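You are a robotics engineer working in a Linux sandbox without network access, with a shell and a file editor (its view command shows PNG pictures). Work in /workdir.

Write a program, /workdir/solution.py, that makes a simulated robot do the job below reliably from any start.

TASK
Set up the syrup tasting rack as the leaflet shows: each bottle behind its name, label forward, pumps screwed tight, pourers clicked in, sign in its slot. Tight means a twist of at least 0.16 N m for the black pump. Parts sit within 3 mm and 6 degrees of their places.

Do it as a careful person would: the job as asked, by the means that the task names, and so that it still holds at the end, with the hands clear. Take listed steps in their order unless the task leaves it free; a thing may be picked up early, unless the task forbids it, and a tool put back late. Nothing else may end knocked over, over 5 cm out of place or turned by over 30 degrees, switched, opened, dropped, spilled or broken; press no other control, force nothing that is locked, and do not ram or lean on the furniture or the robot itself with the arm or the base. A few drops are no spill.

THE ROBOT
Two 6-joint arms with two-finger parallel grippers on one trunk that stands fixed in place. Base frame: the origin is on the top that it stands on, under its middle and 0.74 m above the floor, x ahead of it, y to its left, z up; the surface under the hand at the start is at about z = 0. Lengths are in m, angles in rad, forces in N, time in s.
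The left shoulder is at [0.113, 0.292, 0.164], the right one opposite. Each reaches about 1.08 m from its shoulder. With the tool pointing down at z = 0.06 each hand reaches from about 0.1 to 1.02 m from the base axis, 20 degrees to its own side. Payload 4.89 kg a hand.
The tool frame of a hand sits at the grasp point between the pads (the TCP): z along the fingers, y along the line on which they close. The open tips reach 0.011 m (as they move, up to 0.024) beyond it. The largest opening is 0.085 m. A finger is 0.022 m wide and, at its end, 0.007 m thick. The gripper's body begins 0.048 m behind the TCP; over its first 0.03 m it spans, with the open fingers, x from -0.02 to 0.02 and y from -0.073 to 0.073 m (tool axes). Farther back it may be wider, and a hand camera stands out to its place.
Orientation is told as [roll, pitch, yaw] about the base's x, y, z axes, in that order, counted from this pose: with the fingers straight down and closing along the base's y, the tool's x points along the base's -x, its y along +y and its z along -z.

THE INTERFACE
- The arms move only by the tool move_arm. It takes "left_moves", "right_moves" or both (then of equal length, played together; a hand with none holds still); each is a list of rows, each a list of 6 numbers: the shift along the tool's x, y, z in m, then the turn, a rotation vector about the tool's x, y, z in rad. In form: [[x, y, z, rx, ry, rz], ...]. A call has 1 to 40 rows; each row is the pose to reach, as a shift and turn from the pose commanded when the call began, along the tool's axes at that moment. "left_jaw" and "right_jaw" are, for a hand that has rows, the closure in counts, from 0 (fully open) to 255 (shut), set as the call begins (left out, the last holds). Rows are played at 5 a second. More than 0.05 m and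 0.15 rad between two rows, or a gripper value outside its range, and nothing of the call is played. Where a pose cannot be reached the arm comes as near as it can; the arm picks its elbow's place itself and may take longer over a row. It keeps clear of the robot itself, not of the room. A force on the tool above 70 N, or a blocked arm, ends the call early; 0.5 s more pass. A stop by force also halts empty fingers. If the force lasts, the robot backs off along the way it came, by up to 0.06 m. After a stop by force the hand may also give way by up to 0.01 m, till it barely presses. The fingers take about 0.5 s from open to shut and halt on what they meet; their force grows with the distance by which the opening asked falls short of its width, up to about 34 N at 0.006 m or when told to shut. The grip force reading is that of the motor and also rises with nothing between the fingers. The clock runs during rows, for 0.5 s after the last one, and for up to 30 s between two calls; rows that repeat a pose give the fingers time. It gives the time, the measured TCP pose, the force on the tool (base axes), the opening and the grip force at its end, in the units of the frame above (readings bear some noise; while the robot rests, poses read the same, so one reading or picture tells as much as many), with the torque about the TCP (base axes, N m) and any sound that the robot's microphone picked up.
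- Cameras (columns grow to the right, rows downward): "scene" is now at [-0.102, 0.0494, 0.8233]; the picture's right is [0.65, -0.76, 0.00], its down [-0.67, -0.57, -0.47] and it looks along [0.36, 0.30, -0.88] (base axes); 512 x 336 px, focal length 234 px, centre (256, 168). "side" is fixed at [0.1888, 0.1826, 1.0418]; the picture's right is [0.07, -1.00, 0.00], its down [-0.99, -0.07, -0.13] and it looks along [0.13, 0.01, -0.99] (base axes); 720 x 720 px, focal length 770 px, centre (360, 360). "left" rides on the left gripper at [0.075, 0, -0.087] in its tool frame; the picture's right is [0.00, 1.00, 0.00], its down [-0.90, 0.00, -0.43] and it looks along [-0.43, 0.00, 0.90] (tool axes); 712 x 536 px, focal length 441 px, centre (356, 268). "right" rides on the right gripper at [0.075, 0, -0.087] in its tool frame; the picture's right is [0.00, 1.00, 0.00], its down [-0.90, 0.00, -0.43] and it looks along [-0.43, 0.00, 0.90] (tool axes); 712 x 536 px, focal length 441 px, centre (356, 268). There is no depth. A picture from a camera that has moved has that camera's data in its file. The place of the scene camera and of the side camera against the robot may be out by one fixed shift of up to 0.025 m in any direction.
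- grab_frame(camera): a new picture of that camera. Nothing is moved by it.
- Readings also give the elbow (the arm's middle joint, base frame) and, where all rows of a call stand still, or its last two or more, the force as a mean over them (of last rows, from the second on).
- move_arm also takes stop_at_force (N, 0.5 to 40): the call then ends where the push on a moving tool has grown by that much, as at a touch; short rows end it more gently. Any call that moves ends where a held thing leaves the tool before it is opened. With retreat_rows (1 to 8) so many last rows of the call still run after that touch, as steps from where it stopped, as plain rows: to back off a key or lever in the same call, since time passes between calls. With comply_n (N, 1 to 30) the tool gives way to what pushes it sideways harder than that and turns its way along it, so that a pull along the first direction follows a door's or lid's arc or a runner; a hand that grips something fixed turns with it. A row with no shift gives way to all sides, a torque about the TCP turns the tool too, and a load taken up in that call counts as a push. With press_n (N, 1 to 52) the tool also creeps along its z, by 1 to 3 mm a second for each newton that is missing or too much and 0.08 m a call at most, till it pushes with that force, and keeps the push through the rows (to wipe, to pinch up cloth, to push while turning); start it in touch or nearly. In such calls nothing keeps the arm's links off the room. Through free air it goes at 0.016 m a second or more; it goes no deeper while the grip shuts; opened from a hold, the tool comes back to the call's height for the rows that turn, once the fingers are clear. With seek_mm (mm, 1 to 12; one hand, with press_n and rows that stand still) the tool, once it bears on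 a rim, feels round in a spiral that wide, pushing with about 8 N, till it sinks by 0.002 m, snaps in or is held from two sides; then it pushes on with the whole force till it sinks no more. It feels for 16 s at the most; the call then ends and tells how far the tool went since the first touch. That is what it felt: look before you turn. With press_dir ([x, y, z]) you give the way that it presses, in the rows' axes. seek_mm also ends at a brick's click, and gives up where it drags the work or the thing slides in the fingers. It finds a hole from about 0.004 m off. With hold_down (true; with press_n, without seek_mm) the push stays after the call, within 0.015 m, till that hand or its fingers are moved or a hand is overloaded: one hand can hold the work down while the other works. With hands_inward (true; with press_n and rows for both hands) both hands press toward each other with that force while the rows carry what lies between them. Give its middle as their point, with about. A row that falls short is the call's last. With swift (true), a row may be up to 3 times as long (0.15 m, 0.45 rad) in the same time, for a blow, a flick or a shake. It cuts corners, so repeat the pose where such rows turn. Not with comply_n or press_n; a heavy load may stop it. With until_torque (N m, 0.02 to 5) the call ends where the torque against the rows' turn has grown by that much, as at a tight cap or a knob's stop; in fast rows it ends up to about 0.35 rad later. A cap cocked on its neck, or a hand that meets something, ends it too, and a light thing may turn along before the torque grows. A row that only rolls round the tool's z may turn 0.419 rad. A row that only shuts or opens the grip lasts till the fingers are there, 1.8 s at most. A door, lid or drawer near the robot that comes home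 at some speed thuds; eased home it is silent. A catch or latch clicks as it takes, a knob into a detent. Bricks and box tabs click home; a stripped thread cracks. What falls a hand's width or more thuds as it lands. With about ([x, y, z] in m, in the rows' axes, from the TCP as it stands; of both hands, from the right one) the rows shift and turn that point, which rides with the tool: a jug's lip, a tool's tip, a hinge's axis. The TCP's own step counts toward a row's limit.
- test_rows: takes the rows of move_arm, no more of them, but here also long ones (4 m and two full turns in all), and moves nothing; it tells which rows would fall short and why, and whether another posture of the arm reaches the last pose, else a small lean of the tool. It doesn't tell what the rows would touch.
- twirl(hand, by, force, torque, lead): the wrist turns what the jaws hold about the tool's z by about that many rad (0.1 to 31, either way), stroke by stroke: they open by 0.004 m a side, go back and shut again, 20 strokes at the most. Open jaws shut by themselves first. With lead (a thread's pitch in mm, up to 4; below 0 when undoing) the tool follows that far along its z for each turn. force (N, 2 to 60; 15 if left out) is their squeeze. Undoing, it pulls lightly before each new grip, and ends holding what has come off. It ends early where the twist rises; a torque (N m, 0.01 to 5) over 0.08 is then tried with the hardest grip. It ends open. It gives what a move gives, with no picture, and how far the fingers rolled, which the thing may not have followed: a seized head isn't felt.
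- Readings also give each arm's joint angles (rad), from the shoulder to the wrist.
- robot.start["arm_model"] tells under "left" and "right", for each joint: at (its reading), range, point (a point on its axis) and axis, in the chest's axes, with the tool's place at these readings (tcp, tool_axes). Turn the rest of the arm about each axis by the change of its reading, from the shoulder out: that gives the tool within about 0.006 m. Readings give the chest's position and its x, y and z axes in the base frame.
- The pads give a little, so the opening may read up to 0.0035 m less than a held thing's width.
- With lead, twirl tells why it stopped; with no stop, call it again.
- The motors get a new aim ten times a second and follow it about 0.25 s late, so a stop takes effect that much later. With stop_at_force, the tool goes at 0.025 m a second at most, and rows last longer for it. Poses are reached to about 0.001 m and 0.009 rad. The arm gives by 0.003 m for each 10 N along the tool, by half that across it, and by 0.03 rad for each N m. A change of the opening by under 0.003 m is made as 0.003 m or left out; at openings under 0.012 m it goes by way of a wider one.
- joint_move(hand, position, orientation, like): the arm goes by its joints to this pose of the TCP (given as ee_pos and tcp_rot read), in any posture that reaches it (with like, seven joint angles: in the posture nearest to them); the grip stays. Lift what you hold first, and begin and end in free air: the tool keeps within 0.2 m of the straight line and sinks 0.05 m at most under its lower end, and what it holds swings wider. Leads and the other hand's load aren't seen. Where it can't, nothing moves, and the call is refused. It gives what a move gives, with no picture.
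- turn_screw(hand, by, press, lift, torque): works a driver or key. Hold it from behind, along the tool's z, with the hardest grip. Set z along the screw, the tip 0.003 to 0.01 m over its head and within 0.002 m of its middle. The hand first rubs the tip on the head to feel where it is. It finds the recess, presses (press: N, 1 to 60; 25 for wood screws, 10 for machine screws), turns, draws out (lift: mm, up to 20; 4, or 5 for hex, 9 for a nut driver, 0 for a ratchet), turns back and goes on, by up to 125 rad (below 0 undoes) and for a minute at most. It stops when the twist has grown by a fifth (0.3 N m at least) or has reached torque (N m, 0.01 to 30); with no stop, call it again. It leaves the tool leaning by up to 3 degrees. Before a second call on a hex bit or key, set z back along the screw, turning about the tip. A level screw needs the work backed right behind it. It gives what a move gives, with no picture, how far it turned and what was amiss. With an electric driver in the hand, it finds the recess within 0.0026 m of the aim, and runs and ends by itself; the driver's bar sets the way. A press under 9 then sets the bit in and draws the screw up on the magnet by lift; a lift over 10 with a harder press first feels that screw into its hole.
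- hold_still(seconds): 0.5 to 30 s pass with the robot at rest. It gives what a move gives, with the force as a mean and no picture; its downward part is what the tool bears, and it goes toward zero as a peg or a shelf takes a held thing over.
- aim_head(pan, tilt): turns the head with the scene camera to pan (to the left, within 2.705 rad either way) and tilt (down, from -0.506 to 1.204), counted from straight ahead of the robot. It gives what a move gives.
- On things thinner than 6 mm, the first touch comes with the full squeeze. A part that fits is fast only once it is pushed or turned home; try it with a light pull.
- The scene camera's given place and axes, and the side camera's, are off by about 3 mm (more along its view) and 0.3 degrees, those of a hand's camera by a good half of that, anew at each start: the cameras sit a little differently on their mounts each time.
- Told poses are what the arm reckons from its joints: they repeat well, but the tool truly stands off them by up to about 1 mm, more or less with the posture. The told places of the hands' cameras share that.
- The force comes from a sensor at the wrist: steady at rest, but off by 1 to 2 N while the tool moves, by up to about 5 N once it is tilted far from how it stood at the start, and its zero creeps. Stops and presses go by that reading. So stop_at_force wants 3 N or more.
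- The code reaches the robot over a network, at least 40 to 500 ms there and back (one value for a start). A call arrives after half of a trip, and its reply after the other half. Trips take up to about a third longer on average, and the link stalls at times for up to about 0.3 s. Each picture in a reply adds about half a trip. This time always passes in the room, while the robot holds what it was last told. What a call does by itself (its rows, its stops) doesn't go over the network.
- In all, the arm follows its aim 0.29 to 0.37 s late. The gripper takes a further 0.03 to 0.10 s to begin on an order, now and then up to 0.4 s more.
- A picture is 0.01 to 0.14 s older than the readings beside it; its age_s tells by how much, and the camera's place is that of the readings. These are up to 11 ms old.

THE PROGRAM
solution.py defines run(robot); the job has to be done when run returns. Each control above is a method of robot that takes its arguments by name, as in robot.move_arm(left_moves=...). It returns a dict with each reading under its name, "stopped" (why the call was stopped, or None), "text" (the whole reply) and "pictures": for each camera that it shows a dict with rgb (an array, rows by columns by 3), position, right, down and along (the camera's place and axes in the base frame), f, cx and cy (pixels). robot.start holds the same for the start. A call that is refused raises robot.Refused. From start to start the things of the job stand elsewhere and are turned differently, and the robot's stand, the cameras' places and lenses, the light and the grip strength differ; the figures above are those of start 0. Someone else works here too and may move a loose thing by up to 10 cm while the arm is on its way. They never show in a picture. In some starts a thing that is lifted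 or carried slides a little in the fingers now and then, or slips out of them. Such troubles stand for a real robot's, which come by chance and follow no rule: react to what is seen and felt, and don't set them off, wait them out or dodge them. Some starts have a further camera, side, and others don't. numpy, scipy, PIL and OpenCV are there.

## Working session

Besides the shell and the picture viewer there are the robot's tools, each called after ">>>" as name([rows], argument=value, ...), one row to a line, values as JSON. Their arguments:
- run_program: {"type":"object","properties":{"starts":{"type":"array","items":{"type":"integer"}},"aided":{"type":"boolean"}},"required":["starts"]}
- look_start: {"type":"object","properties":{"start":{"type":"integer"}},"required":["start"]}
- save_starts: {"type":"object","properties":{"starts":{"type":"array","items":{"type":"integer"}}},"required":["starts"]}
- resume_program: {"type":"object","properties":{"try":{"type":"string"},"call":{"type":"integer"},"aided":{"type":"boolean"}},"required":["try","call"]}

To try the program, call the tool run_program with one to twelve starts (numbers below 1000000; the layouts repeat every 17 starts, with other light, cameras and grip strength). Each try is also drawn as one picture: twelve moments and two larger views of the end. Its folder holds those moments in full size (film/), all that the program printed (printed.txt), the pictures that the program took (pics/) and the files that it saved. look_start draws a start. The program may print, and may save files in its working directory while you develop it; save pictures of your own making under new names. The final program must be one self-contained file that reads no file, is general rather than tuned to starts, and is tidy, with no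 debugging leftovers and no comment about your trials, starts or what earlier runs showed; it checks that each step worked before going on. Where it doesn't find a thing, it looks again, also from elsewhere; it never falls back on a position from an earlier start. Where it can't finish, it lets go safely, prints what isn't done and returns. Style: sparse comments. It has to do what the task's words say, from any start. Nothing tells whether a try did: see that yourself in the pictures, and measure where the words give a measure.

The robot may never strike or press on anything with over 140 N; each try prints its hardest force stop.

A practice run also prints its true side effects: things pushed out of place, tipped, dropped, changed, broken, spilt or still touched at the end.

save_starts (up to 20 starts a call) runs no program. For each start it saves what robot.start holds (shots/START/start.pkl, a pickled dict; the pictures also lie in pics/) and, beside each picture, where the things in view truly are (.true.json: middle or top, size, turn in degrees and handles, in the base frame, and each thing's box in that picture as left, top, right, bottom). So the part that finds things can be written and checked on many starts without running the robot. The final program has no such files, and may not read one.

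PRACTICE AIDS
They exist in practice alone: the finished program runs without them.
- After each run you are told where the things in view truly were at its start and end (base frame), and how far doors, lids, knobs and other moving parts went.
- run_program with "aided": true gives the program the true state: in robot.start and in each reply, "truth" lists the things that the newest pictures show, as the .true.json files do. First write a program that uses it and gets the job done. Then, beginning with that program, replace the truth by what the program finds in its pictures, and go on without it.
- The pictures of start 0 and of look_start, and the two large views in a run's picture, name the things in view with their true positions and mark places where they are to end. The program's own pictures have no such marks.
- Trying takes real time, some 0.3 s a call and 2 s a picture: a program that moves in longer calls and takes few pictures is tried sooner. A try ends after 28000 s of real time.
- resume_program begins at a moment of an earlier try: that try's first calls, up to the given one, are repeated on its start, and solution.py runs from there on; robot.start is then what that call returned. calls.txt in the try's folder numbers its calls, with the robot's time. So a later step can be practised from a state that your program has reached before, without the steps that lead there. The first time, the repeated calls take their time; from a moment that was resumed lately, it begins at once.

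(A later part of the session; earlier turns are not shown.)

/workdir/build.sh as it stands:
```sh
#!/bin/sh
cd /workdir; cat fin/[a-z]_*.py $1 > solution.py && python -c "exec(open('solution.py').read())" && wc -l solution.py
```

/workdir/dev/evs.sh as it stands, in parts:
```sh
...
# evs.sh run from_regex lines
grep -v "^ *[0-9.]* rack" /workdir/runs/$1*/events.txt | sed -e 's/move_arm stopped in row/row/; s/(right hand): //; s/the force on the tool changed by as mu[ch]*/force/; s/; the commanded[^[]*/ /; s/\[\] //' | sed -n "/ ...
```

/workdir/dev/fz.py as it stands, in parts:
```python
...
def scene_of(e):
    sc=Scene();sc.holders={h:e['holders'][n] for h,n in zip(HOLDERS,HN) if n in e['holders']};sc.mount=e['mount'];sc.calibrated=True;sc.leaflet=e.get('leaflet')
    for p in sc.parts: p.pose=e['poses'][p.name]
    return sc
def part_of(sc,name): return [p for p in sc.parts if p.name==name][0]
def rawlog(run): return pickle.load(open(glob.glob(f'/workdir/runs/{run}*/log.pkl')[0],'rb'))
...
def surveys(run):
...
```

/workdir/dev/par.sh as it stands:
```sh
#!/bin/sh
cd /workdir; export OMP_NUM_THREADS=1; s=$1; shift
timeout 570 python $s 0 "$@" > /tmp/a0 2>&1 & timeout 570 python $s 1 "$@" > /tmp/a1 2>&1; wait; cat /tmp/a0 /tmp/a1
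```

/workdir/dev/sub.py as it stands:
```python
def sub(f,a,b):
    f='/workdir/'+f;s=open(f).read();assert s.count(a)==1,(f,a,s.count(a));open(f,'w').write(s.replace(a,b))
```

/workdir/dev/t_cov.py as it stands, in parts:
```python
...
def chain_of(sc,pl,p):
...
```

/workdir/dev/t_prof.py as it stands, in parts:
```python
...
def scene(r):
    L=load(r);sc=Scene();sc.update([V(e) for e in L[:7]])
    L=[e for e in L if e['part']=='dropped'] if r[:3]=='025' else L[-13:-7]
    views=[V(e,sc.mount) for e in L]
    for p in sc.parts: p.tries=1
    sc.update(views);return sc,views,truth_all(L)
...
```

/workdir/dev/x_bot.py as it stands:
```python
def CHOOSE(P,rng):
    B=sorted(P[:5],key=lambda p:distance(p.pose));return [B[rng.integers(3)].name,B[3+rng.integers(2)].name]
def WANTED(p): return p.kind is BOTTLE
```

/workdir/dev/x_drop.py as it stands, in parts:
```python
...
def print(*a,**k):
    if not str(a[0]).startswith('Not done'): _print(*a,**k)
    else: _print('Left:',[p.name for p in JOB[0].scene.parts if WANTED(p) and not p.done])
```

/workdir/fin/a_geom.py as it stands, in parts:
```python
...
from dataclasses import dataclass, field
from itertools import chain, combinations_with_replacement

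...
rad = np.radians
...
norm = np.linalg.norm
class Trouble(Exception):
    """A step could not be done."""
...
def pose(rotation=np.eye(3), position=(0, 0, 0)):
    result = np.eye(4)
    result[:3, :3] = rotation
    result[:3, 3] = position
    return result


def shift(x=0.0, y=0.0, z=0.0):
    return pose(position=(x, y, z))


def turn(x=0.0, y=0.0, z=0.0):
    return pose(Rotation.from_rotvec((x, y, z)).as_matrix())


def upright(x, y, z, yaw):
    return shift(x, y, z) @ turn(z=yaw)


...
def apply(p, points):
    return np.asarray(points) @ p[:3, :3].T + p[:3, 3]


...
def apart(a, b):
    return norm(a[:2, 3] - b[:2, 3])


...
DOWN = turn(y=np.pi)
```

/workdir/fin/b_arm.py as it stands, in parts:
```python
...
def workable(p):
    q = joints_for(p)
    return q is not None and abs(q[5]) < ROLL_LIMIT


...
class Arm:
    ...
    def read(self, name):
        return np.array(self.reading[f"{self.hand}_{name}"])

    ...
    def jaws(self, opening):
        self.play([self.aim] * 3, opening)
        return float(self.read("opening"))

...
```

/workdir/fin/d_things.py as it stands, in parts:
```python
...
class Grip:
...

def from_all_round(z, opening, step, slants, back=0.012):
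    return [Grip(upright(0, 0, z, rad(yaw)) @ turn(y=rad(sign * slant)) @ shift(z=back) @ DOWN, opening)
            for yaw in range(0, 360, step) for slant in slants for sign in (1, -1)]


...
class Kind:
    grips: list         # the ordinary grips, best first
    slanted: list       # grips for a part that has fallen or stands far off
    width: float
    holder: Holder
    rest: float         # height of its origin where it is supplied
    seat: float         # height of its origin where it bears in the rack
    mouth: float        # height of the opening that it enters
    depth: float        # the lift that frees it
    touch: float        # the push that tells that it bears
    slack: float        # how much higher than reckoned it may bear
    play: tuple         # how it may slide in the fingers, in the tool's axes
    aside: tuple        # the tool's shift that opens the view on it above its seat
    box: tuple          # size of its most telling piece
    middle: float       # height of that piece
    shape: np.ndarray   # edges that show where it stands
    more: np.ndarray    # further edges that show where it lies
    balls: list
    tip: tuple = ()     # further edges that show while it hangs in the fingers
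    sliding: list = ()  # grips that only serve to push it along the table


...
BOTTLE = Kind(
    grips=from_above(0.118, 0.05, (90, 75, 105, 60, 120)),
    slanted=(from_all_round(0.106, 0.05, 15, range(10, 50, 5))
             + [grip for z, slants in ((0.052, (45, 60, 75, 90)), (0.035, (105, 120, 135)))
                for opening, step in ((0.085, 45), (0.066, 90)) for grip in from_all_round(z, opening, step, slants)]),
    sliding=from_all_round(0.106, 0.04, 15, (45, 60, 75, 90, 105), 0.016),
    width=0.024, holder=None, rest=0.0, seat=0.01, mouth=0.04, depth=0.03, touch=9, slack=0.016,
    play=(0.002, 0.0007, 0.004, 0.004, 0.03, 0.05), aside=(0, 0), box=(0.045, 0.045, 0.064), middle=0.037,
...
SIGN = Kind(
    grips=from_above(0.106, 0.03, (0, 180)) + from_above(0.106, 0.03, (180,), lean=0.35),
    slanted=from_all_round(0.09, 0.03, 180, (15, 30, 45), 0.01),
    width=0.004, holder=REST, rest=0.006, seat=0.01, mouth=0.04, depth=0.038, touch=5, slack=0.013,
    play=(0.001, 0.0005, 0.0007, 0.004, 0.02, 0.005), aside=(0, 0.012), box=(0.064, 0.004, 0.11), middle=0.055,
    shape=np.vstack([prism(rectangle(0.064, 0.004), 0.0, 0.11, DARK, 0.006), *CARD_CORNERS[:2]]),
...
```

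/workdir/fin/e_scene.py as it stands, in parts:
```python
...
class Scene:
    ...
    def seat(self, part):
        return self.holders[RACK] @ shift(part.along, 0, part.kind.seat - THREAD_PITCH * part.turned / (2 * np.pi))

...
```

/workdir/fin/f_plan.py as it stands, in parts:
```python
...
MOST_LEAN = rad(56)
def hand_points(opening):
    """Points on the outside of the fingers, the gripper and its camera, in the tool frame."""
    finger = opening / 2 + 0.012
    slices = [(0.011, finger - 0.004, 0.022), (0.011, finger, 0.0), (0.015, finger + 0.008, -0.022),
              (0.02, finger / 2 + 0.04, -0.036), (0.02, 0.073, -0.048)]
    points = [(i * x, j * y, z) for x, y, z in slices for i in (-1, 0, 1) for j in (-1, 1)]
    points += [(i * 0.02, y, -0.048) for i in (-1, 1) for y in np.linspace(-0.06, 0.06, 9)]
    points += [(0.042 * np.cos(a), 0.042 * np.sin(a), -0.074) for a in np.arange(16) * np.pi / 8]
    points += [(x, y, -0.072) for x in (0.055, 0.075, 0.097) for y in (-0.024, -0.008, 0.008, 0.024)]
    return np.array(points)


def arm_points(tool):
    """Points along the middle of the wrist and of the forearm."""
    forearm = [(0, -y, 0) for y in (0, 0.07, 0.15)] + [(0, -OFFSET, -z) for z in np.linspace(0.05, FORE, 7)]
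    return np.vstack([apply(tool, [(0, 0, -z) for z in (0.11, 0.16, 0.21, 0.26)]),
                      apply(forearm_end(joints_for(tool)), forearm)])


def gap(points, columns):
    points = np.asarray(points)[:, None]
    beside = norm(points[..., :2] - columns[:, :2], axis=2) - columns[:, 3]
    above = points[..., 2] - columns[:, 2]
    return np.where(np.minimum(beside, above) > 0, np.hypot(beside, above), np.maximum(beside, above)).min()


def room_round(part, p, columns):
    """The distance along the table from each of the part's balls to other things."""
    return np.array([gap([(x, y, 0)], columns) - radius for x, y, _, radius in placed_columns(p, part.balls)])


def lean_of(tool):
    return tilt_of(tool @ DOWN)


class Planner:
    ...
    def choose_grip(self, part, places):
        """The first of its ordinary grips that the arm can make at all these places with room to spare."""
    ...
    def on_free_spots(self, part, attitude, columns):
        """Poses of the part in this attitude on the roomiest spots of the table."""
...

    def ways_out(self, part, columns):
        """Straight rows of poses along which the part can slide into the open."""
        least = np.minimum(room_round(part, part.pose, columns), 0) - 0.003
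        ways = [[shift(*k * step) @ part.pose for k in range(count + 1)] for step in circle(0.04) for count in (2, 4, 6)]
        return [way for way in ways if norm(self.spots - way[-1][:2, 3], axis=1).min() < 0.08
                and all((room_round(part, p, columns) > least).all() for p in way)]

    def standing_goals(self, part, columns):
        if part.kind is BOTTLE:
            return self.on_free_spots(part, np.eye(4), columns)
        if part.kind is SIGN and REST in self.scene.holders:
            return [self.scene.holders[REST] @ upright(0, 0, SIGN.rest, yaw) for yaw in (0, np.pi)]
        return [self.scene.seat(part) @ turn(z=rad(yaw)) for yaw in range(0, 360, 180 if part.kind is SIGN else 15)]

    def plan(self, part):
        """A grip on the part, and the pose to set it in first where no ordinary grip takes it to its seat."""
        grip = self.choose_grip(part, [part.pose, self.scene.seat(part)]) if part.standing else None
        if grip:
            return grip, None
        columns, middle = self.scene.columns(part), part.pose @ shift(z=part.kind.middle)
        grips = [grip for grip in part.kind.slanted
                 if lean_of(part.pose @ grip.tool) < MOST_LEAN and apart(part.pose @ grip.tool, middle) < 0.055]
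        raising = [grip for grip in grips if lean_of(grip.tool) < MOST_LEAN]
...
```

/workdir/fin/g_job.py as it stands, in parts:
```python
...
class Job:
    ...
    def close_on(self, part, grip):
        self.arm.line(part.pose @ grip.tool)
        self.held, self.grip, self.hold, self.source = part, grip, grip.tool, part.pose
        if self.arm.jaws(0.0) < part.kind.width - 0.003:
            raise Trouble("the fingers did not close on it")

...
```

View /workdir/v/a.png

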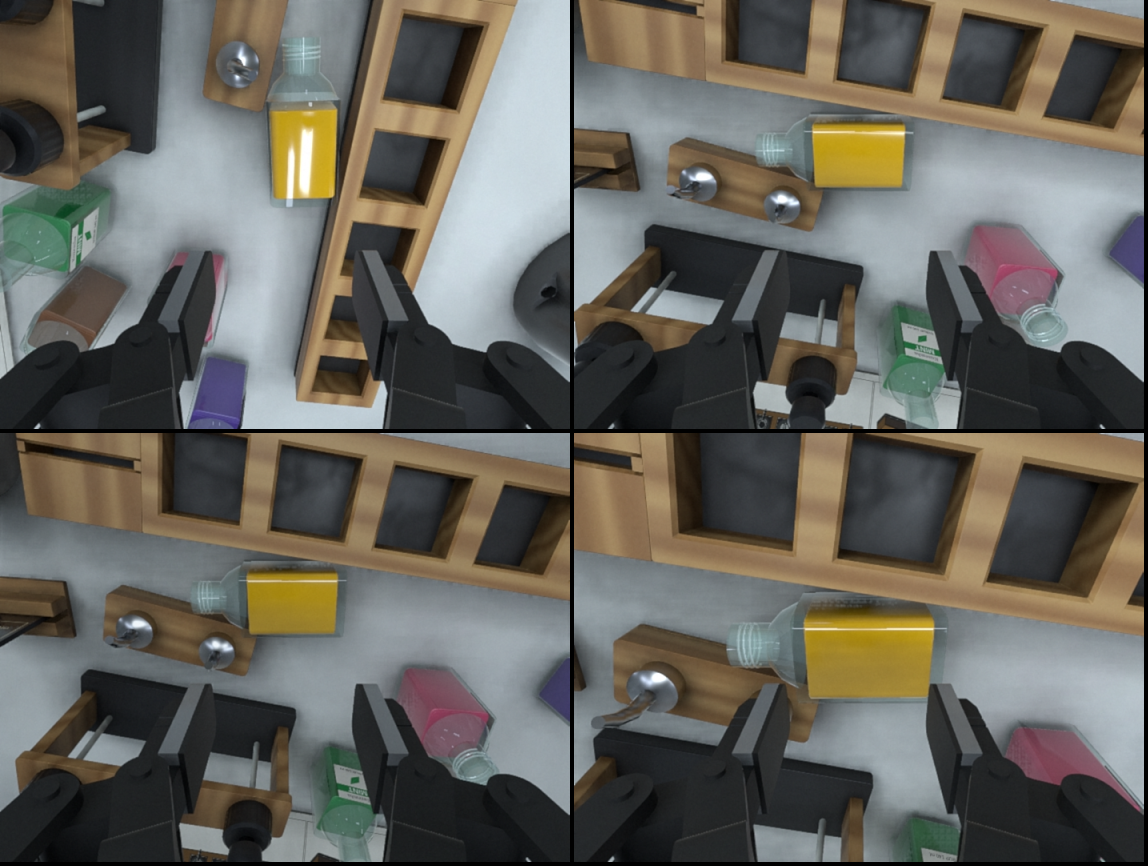

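```bash
cd /workdir && python - <<'EOF'
exec(open('dev/sub.py').read())
f='fin/d_things.py'
sub(f,'''def from_all_round(z, opening, step, slants, back=0.012):
    return [Grip(upright(0, 0, z, rad(yaw)) @ turn(y=rad(sign * slant)) @ shift(z=back) @ DOWN, opening)
''','''def from_all_round(z, opening, step, slants, back=0.012, spin=0.0):
    return [Grip(upright(0, 0, z, rad(yaw)) @ turn(y=rad(sign * slant)) @ upright(0, 0, back, spin) @ DOWN, opening)
''')
sub(f,'''    sliding: list = ()  # grips that only serve to push it along the table
''','''    sliding: list = ()  # grips that only serve to move it along the table; with no opening, the fingertips push
''')
sub(f,'''    sliding=from_all_round(0.106, 0.04, 15, (45, 60, 75, 90, 105), 0.016),
''','''    sliding=(from_all_round(0.106, 0.04, 15, (45, 60, 75, 90, 105), 0.016)
             + from_all_round(0.128, 0.0, 15, (90,), 0.025, np.pi / 2)),
''')
f='fin/f_plan.py'
s=open(f).read()
i=s.index('    def ways_out');j=s.index('    def standing_goals');k=s.index('    def plan(')
s=s[:i]+s[j:k]+'''    def best_grips(self, part, p, grips, columns):
        """The best few that can be made, with their merit; it counts for them that the camera is on the upper side."""
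        rated = [(self.merit(p, grip, columns) + 0.01 * (p @ grip.tool)[2, 0]
                  - 0.005 * part.failed_grips.count(grip), grip) for grip in grips if lean_of(p @ grip.tool) < MOST_LEAN]
        return sorted((pick for pick in rated if pick[0] > -np.inf), key=lambda pick: -pick[0])[:8]

    def carries(self, part, grips, goals, columns):
        return [(first + self.merit(goal, grip, columns) + worth, grip, goal)
                for first, grip in self.best_grips(part, part.pose, grips, columns) for worth, goal in goals]

    def slides(self, part, later_grips, columns):
        """Plans that slide a lying part straight into the open. A push serves only along its axis, foot first."""
        least = np.minimum(room_round(part, part.pose, columns), 0) - 0.003
        heading = np.arctan2(*-part.pose[1::-1, 2])
        picks = self.best_grips(part, part.pose, [grip for grip in part.kind.sliding if grip.opening], columns)
        pushes = self.best_grips(part, part.pose, [grip for grip in part.kind.sliding if not grip.opening], columns)
        for angle, count in product(range(0, 360, 15), (2, 4, 6)):
            step = apply(turn(z=heading + rad(angle)), (0.02, 0, 0))
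            way = [shift(*k * step) @ part.pose for k in range(count + 1)]
            if (norm(self.spots - way[-1][:2, 3], axis=1).min() < 0.08
                    and all((room_round(part, p, columns) > least).all() for p in way)):
                for then, _ in self.best_grips(part, way[-1], later_grips, columns)[:1]:
                    for first, grip in picks + pushes * (angle == 0):
                        yield first + min(self.merit(p, grip, columns) for p in way) + then - 0.01, grip, way[-1]

    def plan(self, part):
        """A grip on the part, and the pose to set it in first where no ordinary grip takes it to its seat."""
        grip = self.choose_grip(part, [part.pose, self.scene.seat(part)]) if part.standing else None
        if grip:
            return grip, None
        columns, middle = self.scene.columns(part), part.pose @ shift(z=part.kind.middle)
        grips = [grip for grip in part.kind.slanted if apart(part.pose @ grip.tool, middle) < 0.055]
        raising = [grip for grip in grips if lean_of(grip.tool) < MOST_LEAN]
        options = self.carries(part, raising, [(0.06, goal) for goal in self.standing_goals(part, columns)], columns)
        if part.kind is not SIGN and not any(merit > 0.06 for merit, _, _ in options):
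            options += self.carries(part, grips, [(then, goal) for goal in self.on_free_spots(part, part.pose, columns)
                                                  for then, _ in self.best_grips(part, goal, raising, columns)[:1]], columns)
        if part.kind is BOTTLE and not part.standing and not any(merit > 0.03 for merit, _, _ in options):
            options += self.slides(part, grips, columns)
        merit, grip, goal = max(options, key=lambda option: option[0], default=(-np.inf, None, None))
        if merit == -np.inf:
            raise Trouble("the hand cannot get at it")
        return grip, goal
'''
open(f,'w').write(s)
sub('fin/a_geom.py','from itertools import chain, combinations_with_replacement','from itertools import chain, combinations_with_replacement, product')
sub('fin/g_job.py','''        if self.arm.jaws(0.0) < part.kind.width - 0.003:''','''        if grip.opening and self.arm.jaws(0.0) < part.kind.width - 0.003:''')
EOF
cat > dev/t_209.py <<'EOF'
__name__='x';exec(open('/workdir/dev/t_cov.py').read())
L=rawlog('036_start209');B=surveys('036_start209')
sc0=scene_of(L[28]);pl=Planner(sc0)
for i in (28,54,67):
    sc=scene_of(L[i]);pl.scene=sc;b=part_of(sc,'mango');b.pose=part_of(scene_of(L[28]),'mango').pose
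    t0=time.time();print(i,chain_of(sc,pl,b),time.time()-t0)
EOF
python dev/t_209.py; dev/par.sh dev/t_cov.py 1 t > /tmp/cov2; wc -l /tmp/cov2; grep -c OK /tmp/cov2; grep FAIL /tmp/cov2 | cut -c1-120;  grep -E 'z1[012][0-9] s' /tmp/cov2 | cut -c1-150
```

```text
28 (False, ' NONE') 0.9494278430938721
54 (False, ' NONE') 2.6210336685180664
67 (False, ' NONE') 2.5729730129241943
82 /tmp/cov2
81
0 lay 0 rank 0 FAIL r 0.67 out -0.9 4s  NONE
4 lay 0 rank 4 OK r 0.94 out 0.0 7s  [z106 s90 l30>30 t90 m1,1] [z60 s45 l44>45 t0 m7,7]
6 lay 1 rank 1 OK r 0.62 out -0.9 12s  [z106 s90 l0>0 t89 m15,15] [z60 s45 l44>45 t0 m-2,7]
24 lay 4 rank 4 OK r 0.84 out -0.8 12s  [z128 s89 l30>30 t89 m10,10] [z55 s75 l15>14 t89 m12,12] [z60 s45 l44>45 t0 m7,7]
34 lay 7 rank 0 OK r 0.76 out 1.0 10s  [z128 s89 l0>0 t89 m15,15] [z52 s90 l0>0 t89 m15,15] [z60 s45 l44>45 t0 m7,7]
48 lay 9 rank 4 OK r 0.81 out -0.7 9s  [z128 s89 l30>30 t89 m5,10] [z52 s89 l0>0 t89 m15,15] [z60 s45 l44>45 t0 m7,7]
62 lay 12 rank 3 OK r 0.88 out 0.3 10s  [z101 s104 l15>15 t89 m12,12] [z52 s89 l0>0 t89 m15,15] [z60 s45 l44>45 t0 m7,7]
74 lay 15 rank 1 OK r 0.63 out -0.9 13s  [z101 s104 l15>15 t90 m12,12] [z52 s90 l0>0 t90 m15,15] [z60 s45 l44>45 t0 m7,7]
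9 lay 1 rank 4 OK r 0.91 out 0.5 10s  [z128 s89 l15>15 t89 m1,-4] [z31 s104 l15>15 t89 m12,12] [z60 s45 l44>45 t0 m7,7]
49 lay 10 rank 0 OK r 0.66 out -0.7 7s  [z128 s89 l0>0 t89 m15,15] [z60 s45 l44>45 t0 m-11,7]
51 lay 10 rank 2 OK r 0.81 out 1.0 11s  [z128 s89 l0>0 t89 m15,15] [z31 s104 l15>15 t89 m12,12] [z60 s45 l45>45 t0 m7,7]
55 lay 11 rank 1 OK r 0.77 out 0.8 12s  [z128 s89 l15>15 t89 m1,12] [z52 s90 l0>0 t89 m15,15] [z60 s45 l45>45 t0 m7,7]
63 lay 13 rank 0 OK r 0.65 out -0.3 11s  [z106 s89 l0>0 t89 m14,15] [z60 s45 l44>45 t0 m-1,7]
67 lay 13 rank 4 OK r 0.91 out -0.3 11s  [z101 s105 l21>21 t89 m11,11] [z52 s90 l0>0 t89 m15,15] [z60 s45 l44>45 t0 m7,7]
69 lay 14 rank 1 OK r 0.62 out -1.0 9s  [z128 s89 l30>30 t89 m5,-6] [z52 s90 l0>0 t89 m15,15] [z60 s45 l44>45 t0 m7,7]
```

```bash
cd /workdir && cat > dev/t_209.py <<'EOF'
__name__='x';exec(open('/workdir/dev/t_cov.py').read())
L=rawlog('036_start209')
sc0=scene_of(L[28]);pl=Planner(sc0)
sc=scene_of(L[54]);pl.scene=sc;b=part_of(sc,'mango');print(b.pose[:3,3]*1000,b.pose[:3,2]);col=sc.columns(b)
print(room_round(b,b.pose,col)*1000)
heading = np.arctan2(*-b.pose[1::-1, 2])
for a in (-15,0,15):
    step = apply(turn(z=heading + rad(a)), (0.02, 0, 0))
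    print(a,[(room_round(b,shift(*k*step)@b.pose,col)*1000).round() for k in range(7)])
for g in BOTTLE.sliding:
    t=b.pose@g.tool
    if not g.opening and lean_of(t)<.6:
        h=apply(t,hand_points(0));G=[gap([x],col) for x in h];i=np.argmin(G)
        print(int(np.degrees(lean_of(t))),workable(t),'%.1f'%(G[i]*1000),hand_points(0)[i]*1000,h[i]*1000,'%.0f'%(1000*gap(arm_points(t),col)-48),pl.merit(b.pose,g,col))
EOF
python dev/t_209.py
```

```text
[244.8 170.2  25.9] [-0.5 -0.9 -0. ]
[-0.3 -0.1 -0.1]
-15 [array([-0., -0., -0.]), array([2., 8., 1.]), array([3., 8., 6.]), array([ 5., 11., 18.]), array([ 6., 11., 34.]), array([ 8., 14., 41.]), array([ 9., 14., 40.])]
0 [array([-0., -0., -0.]), array([-3.,  3.,  6.]), array([-7., -2., 15.]), array([-10.,  -4.,  22.]), array([-15., -10.,  16.]), array([-18., -11.,  15.]), array([-22., -17.,   9.])]
15 [array([-0., -0., -0.]), array([-8., -2., 11.]), array([-17., -13.,  14.]), array([-26., -18.,   7.]), array([-32., -30.,  -3.]), array([-43., -35., -11.]), array([-45., -46., -19.])]
23 True -18.3 [ 97. -24. -72.] [302.6  15.7  74.9] 11 -inf
8 True -3.0 [ 97.   8. -72.] [271.6  -3.3 106.3] 30 -inf
6 True -2.4 [ 15.  20. -22.] [178.5  37.5  73.9] 30 -0.0034982526583758056
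21 True 4.6 [ 0.  8. 22.] [175.1  53.5  28.4] -11 -inf
23 True -1.1 [-11.  -8.  22.] [185.7  47.2  23.9] 11 -0.005287968391737399
8 True -1.5 [  0. -20. -22.] [176.2  38.8  72. ] 30 -0.003020352625633612
6 True -2.4 [-15. -20. -22.] [178.5  37.5  73.9] 30 -0.0034982526583758056
21 True -4.3 [ 75.  24. -72.] [101.8 133.5  89.3] -11 -inf
```

```bash
cd /workdir && python - <<'EOF'
exec(open('dev/sub.py').read())
f='fin/f_plan.py'
sub(f,'product(range(0, 360, 15), (2, 4, 6))','product(range(-180, 180, 15), (2, 4, 6))')
sub(f,'pushes * (angle == 0)','pushes * (abs(angle) < 20)')
sub(f,'''            options += self.carries(part, grips, [(then, goal) for goal in self.on_free_spots(part, part.pose, columns)
                                                  for then, _ in self.best_grips(part, goal, raising, columns)[:1]], columns)
''','''            lying = [(then, goal) for goal in self.on_free_spots(part, part.pose, columns)
                     for then, _ in self.best_grips(part, goal, raising, columns)[:1]]
            options += self.carries(part, grips, lying, columns)
''')
sub(f,'''        rated = [(self.merit(p, grip, columns) + 0.01 * (p @ grip.tool)[2, 0]
                  - 0.005 * part.failed_grips.count(grip), grip) for grip in grips if lean_of(p @ grip.tool) < MOST_LEAN]
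''','''        rated = [(self.merit(p, grip, columns) + 0.01 * (p @ grip.tool)[2, 0] - 0.005 * part.failed_grips.count(grip),
                  grip) for grip in grips if lean_of(p @ grip.tool) < MOST_LEAN]
''')
EOF
cat > dev/t_209.py <<'EOF'
__name__='x';exec(open('/workdir/dev/t_cov.py').read())
L=rawlog('036_start209');B=surveys('036_start209')
sc0=scene_of(L[28]);pl=Planner(sc0)
for i in (28,54,67,80,90):
    sc=scene_of(L[i]);pl.scene=sc;b=part_of(sc,'mango')
    t0=time.time();print(i,chain_of(sc,pl,b),time.time()-t0)
EOF
python dev/t_209.py
cat > dev/x_res.py <<'EOF'

# ---- resumed after a fall: every bottle counts as tried once; only bottles are worked on
_si=Scene.__init__
def si(s):
    _si(s)
    for p in s.parts:
        p.tries=1 if p.kind is BOTTLE else 0
Scene.__init__=si
_next=Scene.next_part
def next_part(s):
    p=_next(s);return p if p and p.kind is BOTTLE else None
Scene.next_part=next_part
EOF
./build.sh "dev/wrap.py dev/x_res.py"
```

```text
28 (False, ' NONE') 0.9041216373443604
54 (False, ' [z128 s89 l6>6 t90 m-3,14] [z101 s104 l17>17 t90 m12,12] [z52 s89 l6>6 t90 m14,14] [z60 s45 l45>45 t0 m7,7]') 16.928393840789795
67 (False, ' [z128 s89 l7>7 t90 m-3,14] [z101 s104 l16>16 t90 m12,12] [z52 s89 l7>7 t90 m14,14] [z60 s45 l45>45 t0 m7,7]') 15.983683586120605
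80 (False, ' [z128 s89 l6>6 t89 m-4,14] [z101 s104 l17>17 t89 m12,12] [z52 s89 l6>6 t89 m14,14] [z60 s45 l45>45 t0 m7,7]') 15.571664333343506
90 (False, ' [z128 s89 l5>5 t89 m-3,14] [z101 s104 l17>17 t89 m12,12] [z52 s89 l5>5 t89 m14,14] [z60 s45 l45>45 t0 m7,7]') 15.918909788131714
1483 solution.py
```

>>> resume_program(try="035_start209", call=39, aided=true)

```text
start 209: the program ran to its end; ended at 1166 s after 464 calls; force stops 0; side effects: none; picture: runs/037_start209/film.png
truly, at the start (base frame, m): tasting rack middle [0.194, 0.216, 0.02], turned -131.0 degrees; rose sample bottle middle [0.371, 0.194, 0.056], turned 142.0 degrees; mint sample bottle middle [0.412, 0.082, 0.056], turned -141.0 degrees; mango sample bottle middle [0.28, 0.152, 0.056], turned -145.0 degrees; blueberry sample bottle middle [0.436, 0.313, 0.056], turned -141.0 degrees; caramel sample bottle middle [0.468, 0.155, 0.056], turned -157.0 degrees; tasting sign middle [0.117, -0.061, 0.061], turned -126.0 degrees; black pump middle [0.34, 0.026, 0.084], turned 45.0 degrees; black pump middle [0.292, -0.022, 0.084], turned 45.0 degrees; black pump middle [0.244, -0.07, 0.084], turned 45.0 degrees; steel pourer middle [0.229, 0.078, 0.045], turned -135.0 degrees; steel pourer middle [0.182, 0.032, 0.045], turned -135.0 degrees; leaflet middle [0.561, -0.017, 0.133], turned -136.0 degrees; pump stand middle [0.282, -0.012, 0.052], turned -45.0 degrees; pourer block middle [0.207, 0.054, 0.013], turned -135.0 degrees
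truly, at the end (base frame, m): tasting rack middle [0.194, 0.216, 0.02], turned -131.0 degrees; rose sample bottle middle [0.312, 0.352, 0.066], turned -131.0 degrees; mint sample bottle middle [0.265, 0.299, 0.066], turned -131.0 degrees; mango sample bottle middle [0.293, 0.208, 0.025], turned -26.0 degrees; blueberry sample bottle middle [0.171, 0.189, 0.066], turned -131.0 degrees; caramel sample bottle middle [0.123, 0.135, 0.066], turned -131.0 degrees; tasting sign middle [0.117, -0.061, 0.061], turned -126.0 degrees; black pump middle [0.34, 0.026, 0.084], turned 45.0 degrees; black pump middle [0.292, -0.022, 0.084], turned 45.0 degrees; black pump middle [0.244, -0.07, 0.084], turned 45.0 degrees; steel pourer middle [0.228, 0.067, 0.045], turned -137.0 degrees; steel pourer middle [0.18, 0.025, 0.045], turned -139.0 degrees; pump stand middle [0.282, -0.012, 0.052], turned -45.0 degrees; pourer block middle [0.205, 0.045, 0.013], turned -138.0 degrees; leaflet middle [0.561, -0.017, 0.133], turned -136.0 degrees
mango: the hand cannot get at it
mango: the hand cannot get at it
mango: the hand met something
mango: the hand met something
mango: the hand cannot get at it
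mango: the hand met something
Not done: mango, rose pump, mango pump, caramel pump, mint pourer, blueberry pourer, sign
JUDGE xy rose pump 316.5, yaw rose pump 176, z/unseen [('mango', -41), ('rose pump', -2), ('mango pump', -2), ('caramel pump', -2), ('mint pourer', -97), ('blueberry pourer', -97), ('sign', -4)]
t 1163.7 calls 462 pics 117 failed lowers 0
```

```bash
cd /workdir && awk '/== mango/{f=1} f' runs/037_start209/events.txt | grep -vE ' rack| hold|inspect|snap|take raised|update 4 missing \[.mango' | sed 's/stopped in row/row/; s/(right hand): the force on the tool changed by as muc//; s/  */ /g' | cut -c1-170 | head -60
```

```text
 353.7 == mango call 139
 353.7 plan grip [ 0. 25. 128. 0. 127.3 127.3] lean 9 9 goal [331.7 253.6 27.5] 90
 369.4 recheck False [ 1.8 57.2 55.7 2.6 90. ] pic 29
 369.4 plan raised the hand cannot get at it
 438.3 update 4 missing [] fallen [('mango', array([244.8, 170.3, 25.7]), array([-0.5, -0.9, 0. ]))] pic 39
 438.3 == mango call 181
 438.3 plan raised the hand cannot get at it
 544.9 update 4 missing [] fallen [('mango', array([245.8, 169.5, 26.6]), array([-0.5, -0.8, 0. ]))] pic 52
 544.9 == mango call 225
 544.9 plan grip [ 0. 25. 128. 0. 127.3 127.3] lean 7 7 goal [333.4 251.5 26.6] 89
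 581.3 recheck True [ 1.3 57.1 54.8 2.4 90. ] pic 53
 581.3 call 230 move_arm row 12 (right hand): the force on the tool changed by as mu [] [175. 63.6 58.6] [-0.5, 0.4, 0.7]
 669.0 update 4 missing [] fallen [('mango', array([245.2, 170. , 26. ]), array([-0.5, -0.9, 0. ]))] pic 66
 669.0 == mango call 276
 669.0 plan grip [ 0. 25. 128. 0. 127.3 127.3] lean 5 5 goal [332.2 252.7 26. ] 89
 706.0 recheck True [ 1.1 57. 54.6 2.3 90. ] pic 67
 706.0 call 281 move_arm row 12 (right hand): the force on the tool changed by as mu [] [175.1 63.5 58.7] [-0.7, 0.5, 1.2]
 777.6 update 4 missing [] fallen [('mango', array([244.5, 170.3, 25.6]), array([-0.5, -0.9, 0. ]))] pic 77
 777.6 == mango call 317
 777.6 plan raised the hand cannot get at it
 884.5 update 4 missing [] fallen [('mango', array([245.2, 170. , 25.7]), array([-0.5, -0.9, -0. ]))] pic 90
 884.5 == mango call 361
 884.5 plan grip [-25. 0. 128. 69.3 -69.3 -69.3] lean 4 4 goal [332.5 252.3 25.7] 90
 921.1 recheck True [ 0.9 57. 54.4 -66.3 90. ] pic 91
 921.1 call 366 move_arm row 12 (right hand): the force on the tool changed by as mu [] [174.8 64.1 57.9] [-0.4, 1.1, -1.0]
1002.2 update 4 missing [] fallen [('mango', array([245.5, 170.2, 27.1]), array([-0.5, -0.9, -0. ]))] pic 103
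1002.2 == mango call 408
1002.2 plan grip [ 0. 25. 128. 0. 127.3 127.3] lean 8 8 goal [331.4 253.9 27.1] 91
1039.4 recheck True [ 1.6 57.4 55.4 2.5 90. ] pic 104
1129.1 update 4 missing [] fallen [('mango', array([320. , 256.9, 26. ]), array([-0.4, -0.9, -0. ]))] pic 116
```

```bash
cd /workdir && python - <<'EOF'
exec(open('dev/sub.py').read())
sub('fin/d_things.py','from_all_round(0.128, 0.0, 15, (90,), 0.025, np.pi / 2)','from_all_round(0.128, 0.0, 15, (90, 110), 0.025, np.pi / 2)')
sub('fin/f_plan.py','''    points = [(i * x, j * y, z) for x, y, z in slices for i in (-1, 0, 1) for j in (-1, 1)]
''','''    slices += [np.add(a, b) / 2 for a, b in zip(slices, slices[1:])]
    points = [(i * x, j * y, z) for x, y, z in slices for i in (-1, 0, 1) for j in (-1, 1)]
''')
sub('dev/x_res.py','''    p=_next(s);return p if p and p.kind is BOTTLE else None''','''    every=s.parts;s.parts=every[:5];p=_next(s);s.parts=every;return p''')
EOF
python dev/t_209.py; ./build.sh "dev/wrap.py dev/x_res.py"
```

```text
28 (False, ' NONE') 1.3512451648712158
54 (False, ' [z119 s110 l20>20 t90 m-2,11] [z101 s104 l17>17 t90 m12,12] [z52 s89 l6>6 t90 m14,14] [z60 s45 l45>45 t0 m7,7]') 22.14829969406128
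67 (False, ' [z119 s110 l20>20 t90 m-0,11] [z101 s104 l16>16 t90 m12,12] [z52 s89 l7>7 t90 m14,14] [z60 s45 l45>45 t0 m7,7]') 22.10224223136902
80 (False, ' [z119 s110 l20>20 t89 m-1,11] [z101 s104 l17>17 t89 m12,12] [z52 s89 l6>6 t89 m14,14] [z60 s45 l45>45 t0 m7,7]') 22.110613346099854
90 (False, ' [z119 s110 l20>20 t89 m-1,11] [z101 s104 l17>17 t89 m12,12] [z52 s89 l5>5 t89 m14,14] [z60 s45 l45>45 t0 m7,7]') 19.116868257522583
1484 solution.py
```

>>> resume_program(try="035_start209", call=39, aided=true)

```text
start 209: the program ran to its end; ended at 1294 s after 541 calls; force stops 0; side effects: none; picture: runs/038_start209/film.png
truly, at the start (base frame, m): tasting rack middle [0.194, 0.216, 0.02], turned -131.0 degrees; rose sample bottle middle [0.371, 0.194, 0.056], turned 142.0 degrees; mint sample bottle middle [0.412, 0.082, 0.056], turned -141.0 degrees; mango sample bottle middle [0.28, 0.152, 0.056], turned -145.0 degrees; blueberry sample bottle middle [0.436, 0.313, 0.056], turned -141.0 degrees; caramel sample bottle middle [0.468, 0.155, 0.056], turned -157.0 degrees; tasting sign middle [0.117, -0.061, 0.061], turned -126.0 degrees; black pump middle [0.34, 0.026, 0.084], turned 45.0 degrees; black pump middle [0.292, -0.022, 0.084], turned 45.0 degrees; black pump middle [0.244, -0.07, 0.084], turned 45.0 degrees; steel pourer middle [0.229, 0.078, 0.045], turned -135.0 degrees; steel pourer middle [0.182, 0.032, 0.045], turned -135.0 degrees; leaflet middle [0.561, -0.017, 0.133], turned -136.0 degrees; pump stand middle [0.282, -0.012, 0.052], turned -45.0 degrees; pourer block middle [0.207, 0.054, 0.013], turned -135.0 degrees
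truly, at the end (base frame, m): tasting rack middle [0.194, 0.216, 0.02], turned -131.0 degrees; rose sample bottle middle [0.312, 0.352, 0.066], turned -131.0 degrees; mint sample bottle middle [0.264, 0.299, 0.066], turned -131.0 degrees; mango sample bottle middle [0.217, 0.244, 0.066], turned -131.0 degrees; blueberry sample bottle middle [0.17, 0.189, 0.066], turned -131.0 degrees; caramel sample bottle middle [0.123, 0.136, 0.066], turned -131.0 degrees; tasting sign middle [0.117, -0.061, 0.061], turned -126.0 degrees; black pump middle [0.34, 0.026, 0.084], turned 45.0 degrees; black pump middle [0.292, -0.022, 0.084], turned 45.0 degrees; black pump middle [0.244, -0.07, 0.084], turned 45.0 degrees; steel pourer middle [0.228, 0.067, 0.045], turned -137.0 degrees; steel pourer middle [0.18, 0.024, 0.045], turned -139.0 degrees; pump stand middle [0.282, -0.012, 0.052], turned -45.0 degrees; pourer block middle [0.205, 0.045, 0.013], turned -138.0 degrees; leaflet middle [0.561, -0.017, 0.133], turned -136.0 degrees
mango: the hand met something
mango: the fingers did not close on it
Not done: rose pump, mango pump, caramel pump, mint pourer, blueberry pourer, sign
JUDGE xy rose pump 316.5, yaw rose pump 176, z/unseen [('rose pump', -2), ('mango pump', -2), ('caramel pump', -2), ('mint pourer', -97), ('blueberry pourer', -97), ('sign', -4)]
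t 1291.3 calls 539 pics 122 failed lowers 0
```

```bash
cd /workdir && cat > dev/ev2.sh <<'EOF'
#!/bin/sh
# compact events from the first mention of $2
awk "/== $2/{f=1} f" /workdir/runs/$1*/events.txt | grep -vE ' rack| hold|inspect|snap|take raised|update 4 missing \[.[a-z]' | sed 's/stopped in row/row/; s/(right hand): the force on the tool changed by as mu[c]*//; s/  */ /g; s/array//g' | cut -c1-150 | head -${3:-50}
EOF
chmod +x dev/ev2.sh; dev/ev2.sh 038_start209 mango
```

```text
 353.7 == mango call 139
 353.7 plan grip [ 0. 23.5 119.4 0. 147.4 103.2] lean 21 21 goal [331.9 253.2 27.2] 90
 370.6 recheck False [ 1.1 55.7 53.9 3.2 90. ] pic 29
 370.6 plan grip [ 0. 23.5 119.4 0. 147.4 103.2] lean 19 19 goal [332. 252.6 22.9] 90
 380.2 recheck True [ 0.4 55.5 53.8 2.9 90. ] pic 30
 380.2 call 151 move_arm row 11 [] [180.9 71.1 53.3] [-1.6, 0.2, -1.8]
 452.2 update 4 missing [] fallen [('mango', ([246. , 171.2, 26.7]), ([-0.5, -0.9, -0. ]))] pic 40
 452.2 == mango call 187
 452.2 plan grip [ 0. 25. 128. 0. 127.3 127.3] lean 8 8 goal [331.8 255.1 26.7] 90
 488.3 recheck True [ 0.8 57. 54.8 2.5 90. ] pic 41
 585.5 update 4 missing [] fallen [('mango', ([320.8, 257.5, 26.2]), ([-0.4, -0.9, -0. ]))] pic 54
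 585.5 == mango call 242
 585.5 plan grip [ 4. 14.9 101.9 -67.4 87.9 51.7] lean 16 16 goal [399.2 241.4 26.2] 90
 620.4 recheck False [ 0.9 57.5 54.8 -1. 90. ] pic 55
 620.4 plan grip [ 4. 14.9 101.9 -67.4 87.9 51.7] lean 20 20 goal [397.9 265.9 23.8] 91
 637.4 recheck True [ 1.6 57.3 54.7 0. 90. ] pic 56
 732.7 update 4 missing [] fallen [('mango', ([398.8, 265.6, 25.4]), ([-0.4, -0.9, 0. ]))] pic 69
 732.7 == mango call 303
 732.7 plan grip [ 0. 12. 52. -69.3 69.3 69.3] lean 0 0 goal [424. 137. 25.1] 89
 767.9 recheck True [ 1. 56.2 55.1 -0.3 90. ] pic 70
 852.8 update 4 missing [] fallen [('mango', ([417.3, 344.3, 26.6]), ([-0.4, -0.9, -0. ]))] pic 82
 852.8 == mango call 353
 852.8 plan grip [ 4.1 15.5 106. -80.2 -61.5 -80.2] lean 6 6 goal [365.6 236. 26.6] 90
 891.0 recheck True [ 3.4 56.4 56.7 3.3 90. ] pic 83
 990.5 update 4 missing [] fallen [('mango', ([366.3, 235.4, 25.6]), ([-0.4, -0.9, -0. ]))] pic 96
 990.5 == mango call 409
 990.5 plan grip [ 0. 12. 52. -69.3 -69.3 -69.3] lean 0 0 goal [423.9 137. 25.4] 90
1030.7 recheck True [ 1.3 55.5 54.2 -0.2 90. ] pic 97
1054.2 call 424 move_arm row 9 [] [419.7 189.5 37. ] [-0.2, 1.3, -2.1]
1056.9 lower True [-0. -0.2 0.6 -0.1 -0.1 -0. ]
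1140.5 update 4 missing [] fallen [('mango', ([424.1, 137.4, 24.8]), ([-0.1, 1. , 0. ]))] pic 110
1140.5 == mango call 472
1140.5 plan grip [ 0. 8.5 60.5 -35.2 -35.2 -84.9] lean 44 45 goal [425.1 197. 0. ] 0
1176.5 recheck True [-0.4 55.6 55.5 -0.7 90. ] pic 111
1198.6 call 486 move_arm row 9 [] [420.3 204.1 61.6] [-1.7, 1.3, -8.8]
1201.2 lower True [-0.8 -0.2 1.1 -0.2 0.2 -0. ]
1242.5 update 4 missing [] fallen [] pic 117
1242.5 == mango call 511
1251.2 recheck True [ 0.5 -1.8 -0. 0.2 0. ] pic 118
1257.3 recheck True [ 0.4 -1.5 -0. 0.4 0. ] pic 119
1275.7 call 529 move_arm row 9 [] [217.9 243.5 136.2] [-0.4, 1.6, -2.8]
1278.4 lower True [-0.2 0. -0.7 0. 0. 0. ]
1283.8 recheck True [-0.9 1.2 -0.7 0.1 0. ] pic 121
```

```bash
cd /workdir && python - <<'EOF'
exec(open('dev/sub.py').read())
sub('fin/d_things.py','from_all_round(0.128, 0.0, 15, (90, 110), 0.025, np.pi / 2)','from_all_round(0.132, 0.0, 15, (90, 110), 0.026, np.pi / 2)')
sub('fin/f_plan.py','+ then - 0.01, grip','+ then - 0.02, grip')
sub('fin/f_plan.py','not any(merit > 0.03 for','not any(merit > 0.02 for')
EOF
python dev/t_209.py; ./build.sh "dev/wrap.py dev/x_drop.py dev/x_bot.py"
```

```text
28 (False, ' NONE') 1.2576854228973389
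54 (True, ' [z123 s110 l20>20 t90 m-1,11] [z52 s89 l6>6 t90 m-3,14] [z60 s45 l45>45 t0 m7,7]') 10.343231201171875
67 (True, ' [z123 s110 l20>20 t90 m1,11] [z52 s89 l7>7 t90 m-1,14] [z60 s45 l45>45 t0 m7,7]') 10.020653009414673
80 (True, ' [z123 s110 l20>20 t89 m-0,11] [z52 s89 l6>6 t89 m-2,14] [z60 s45 l45>45 t0 m7,7]') 10.303979873657227
90 (True, ' [z123 s110 l20>20 t89 m-0,11] [z52 s89 l5>5 t89 m-2,14] [z60 s45 l45>45 t0 m7,7]') 10.155887365341187
1507 solution.py
```

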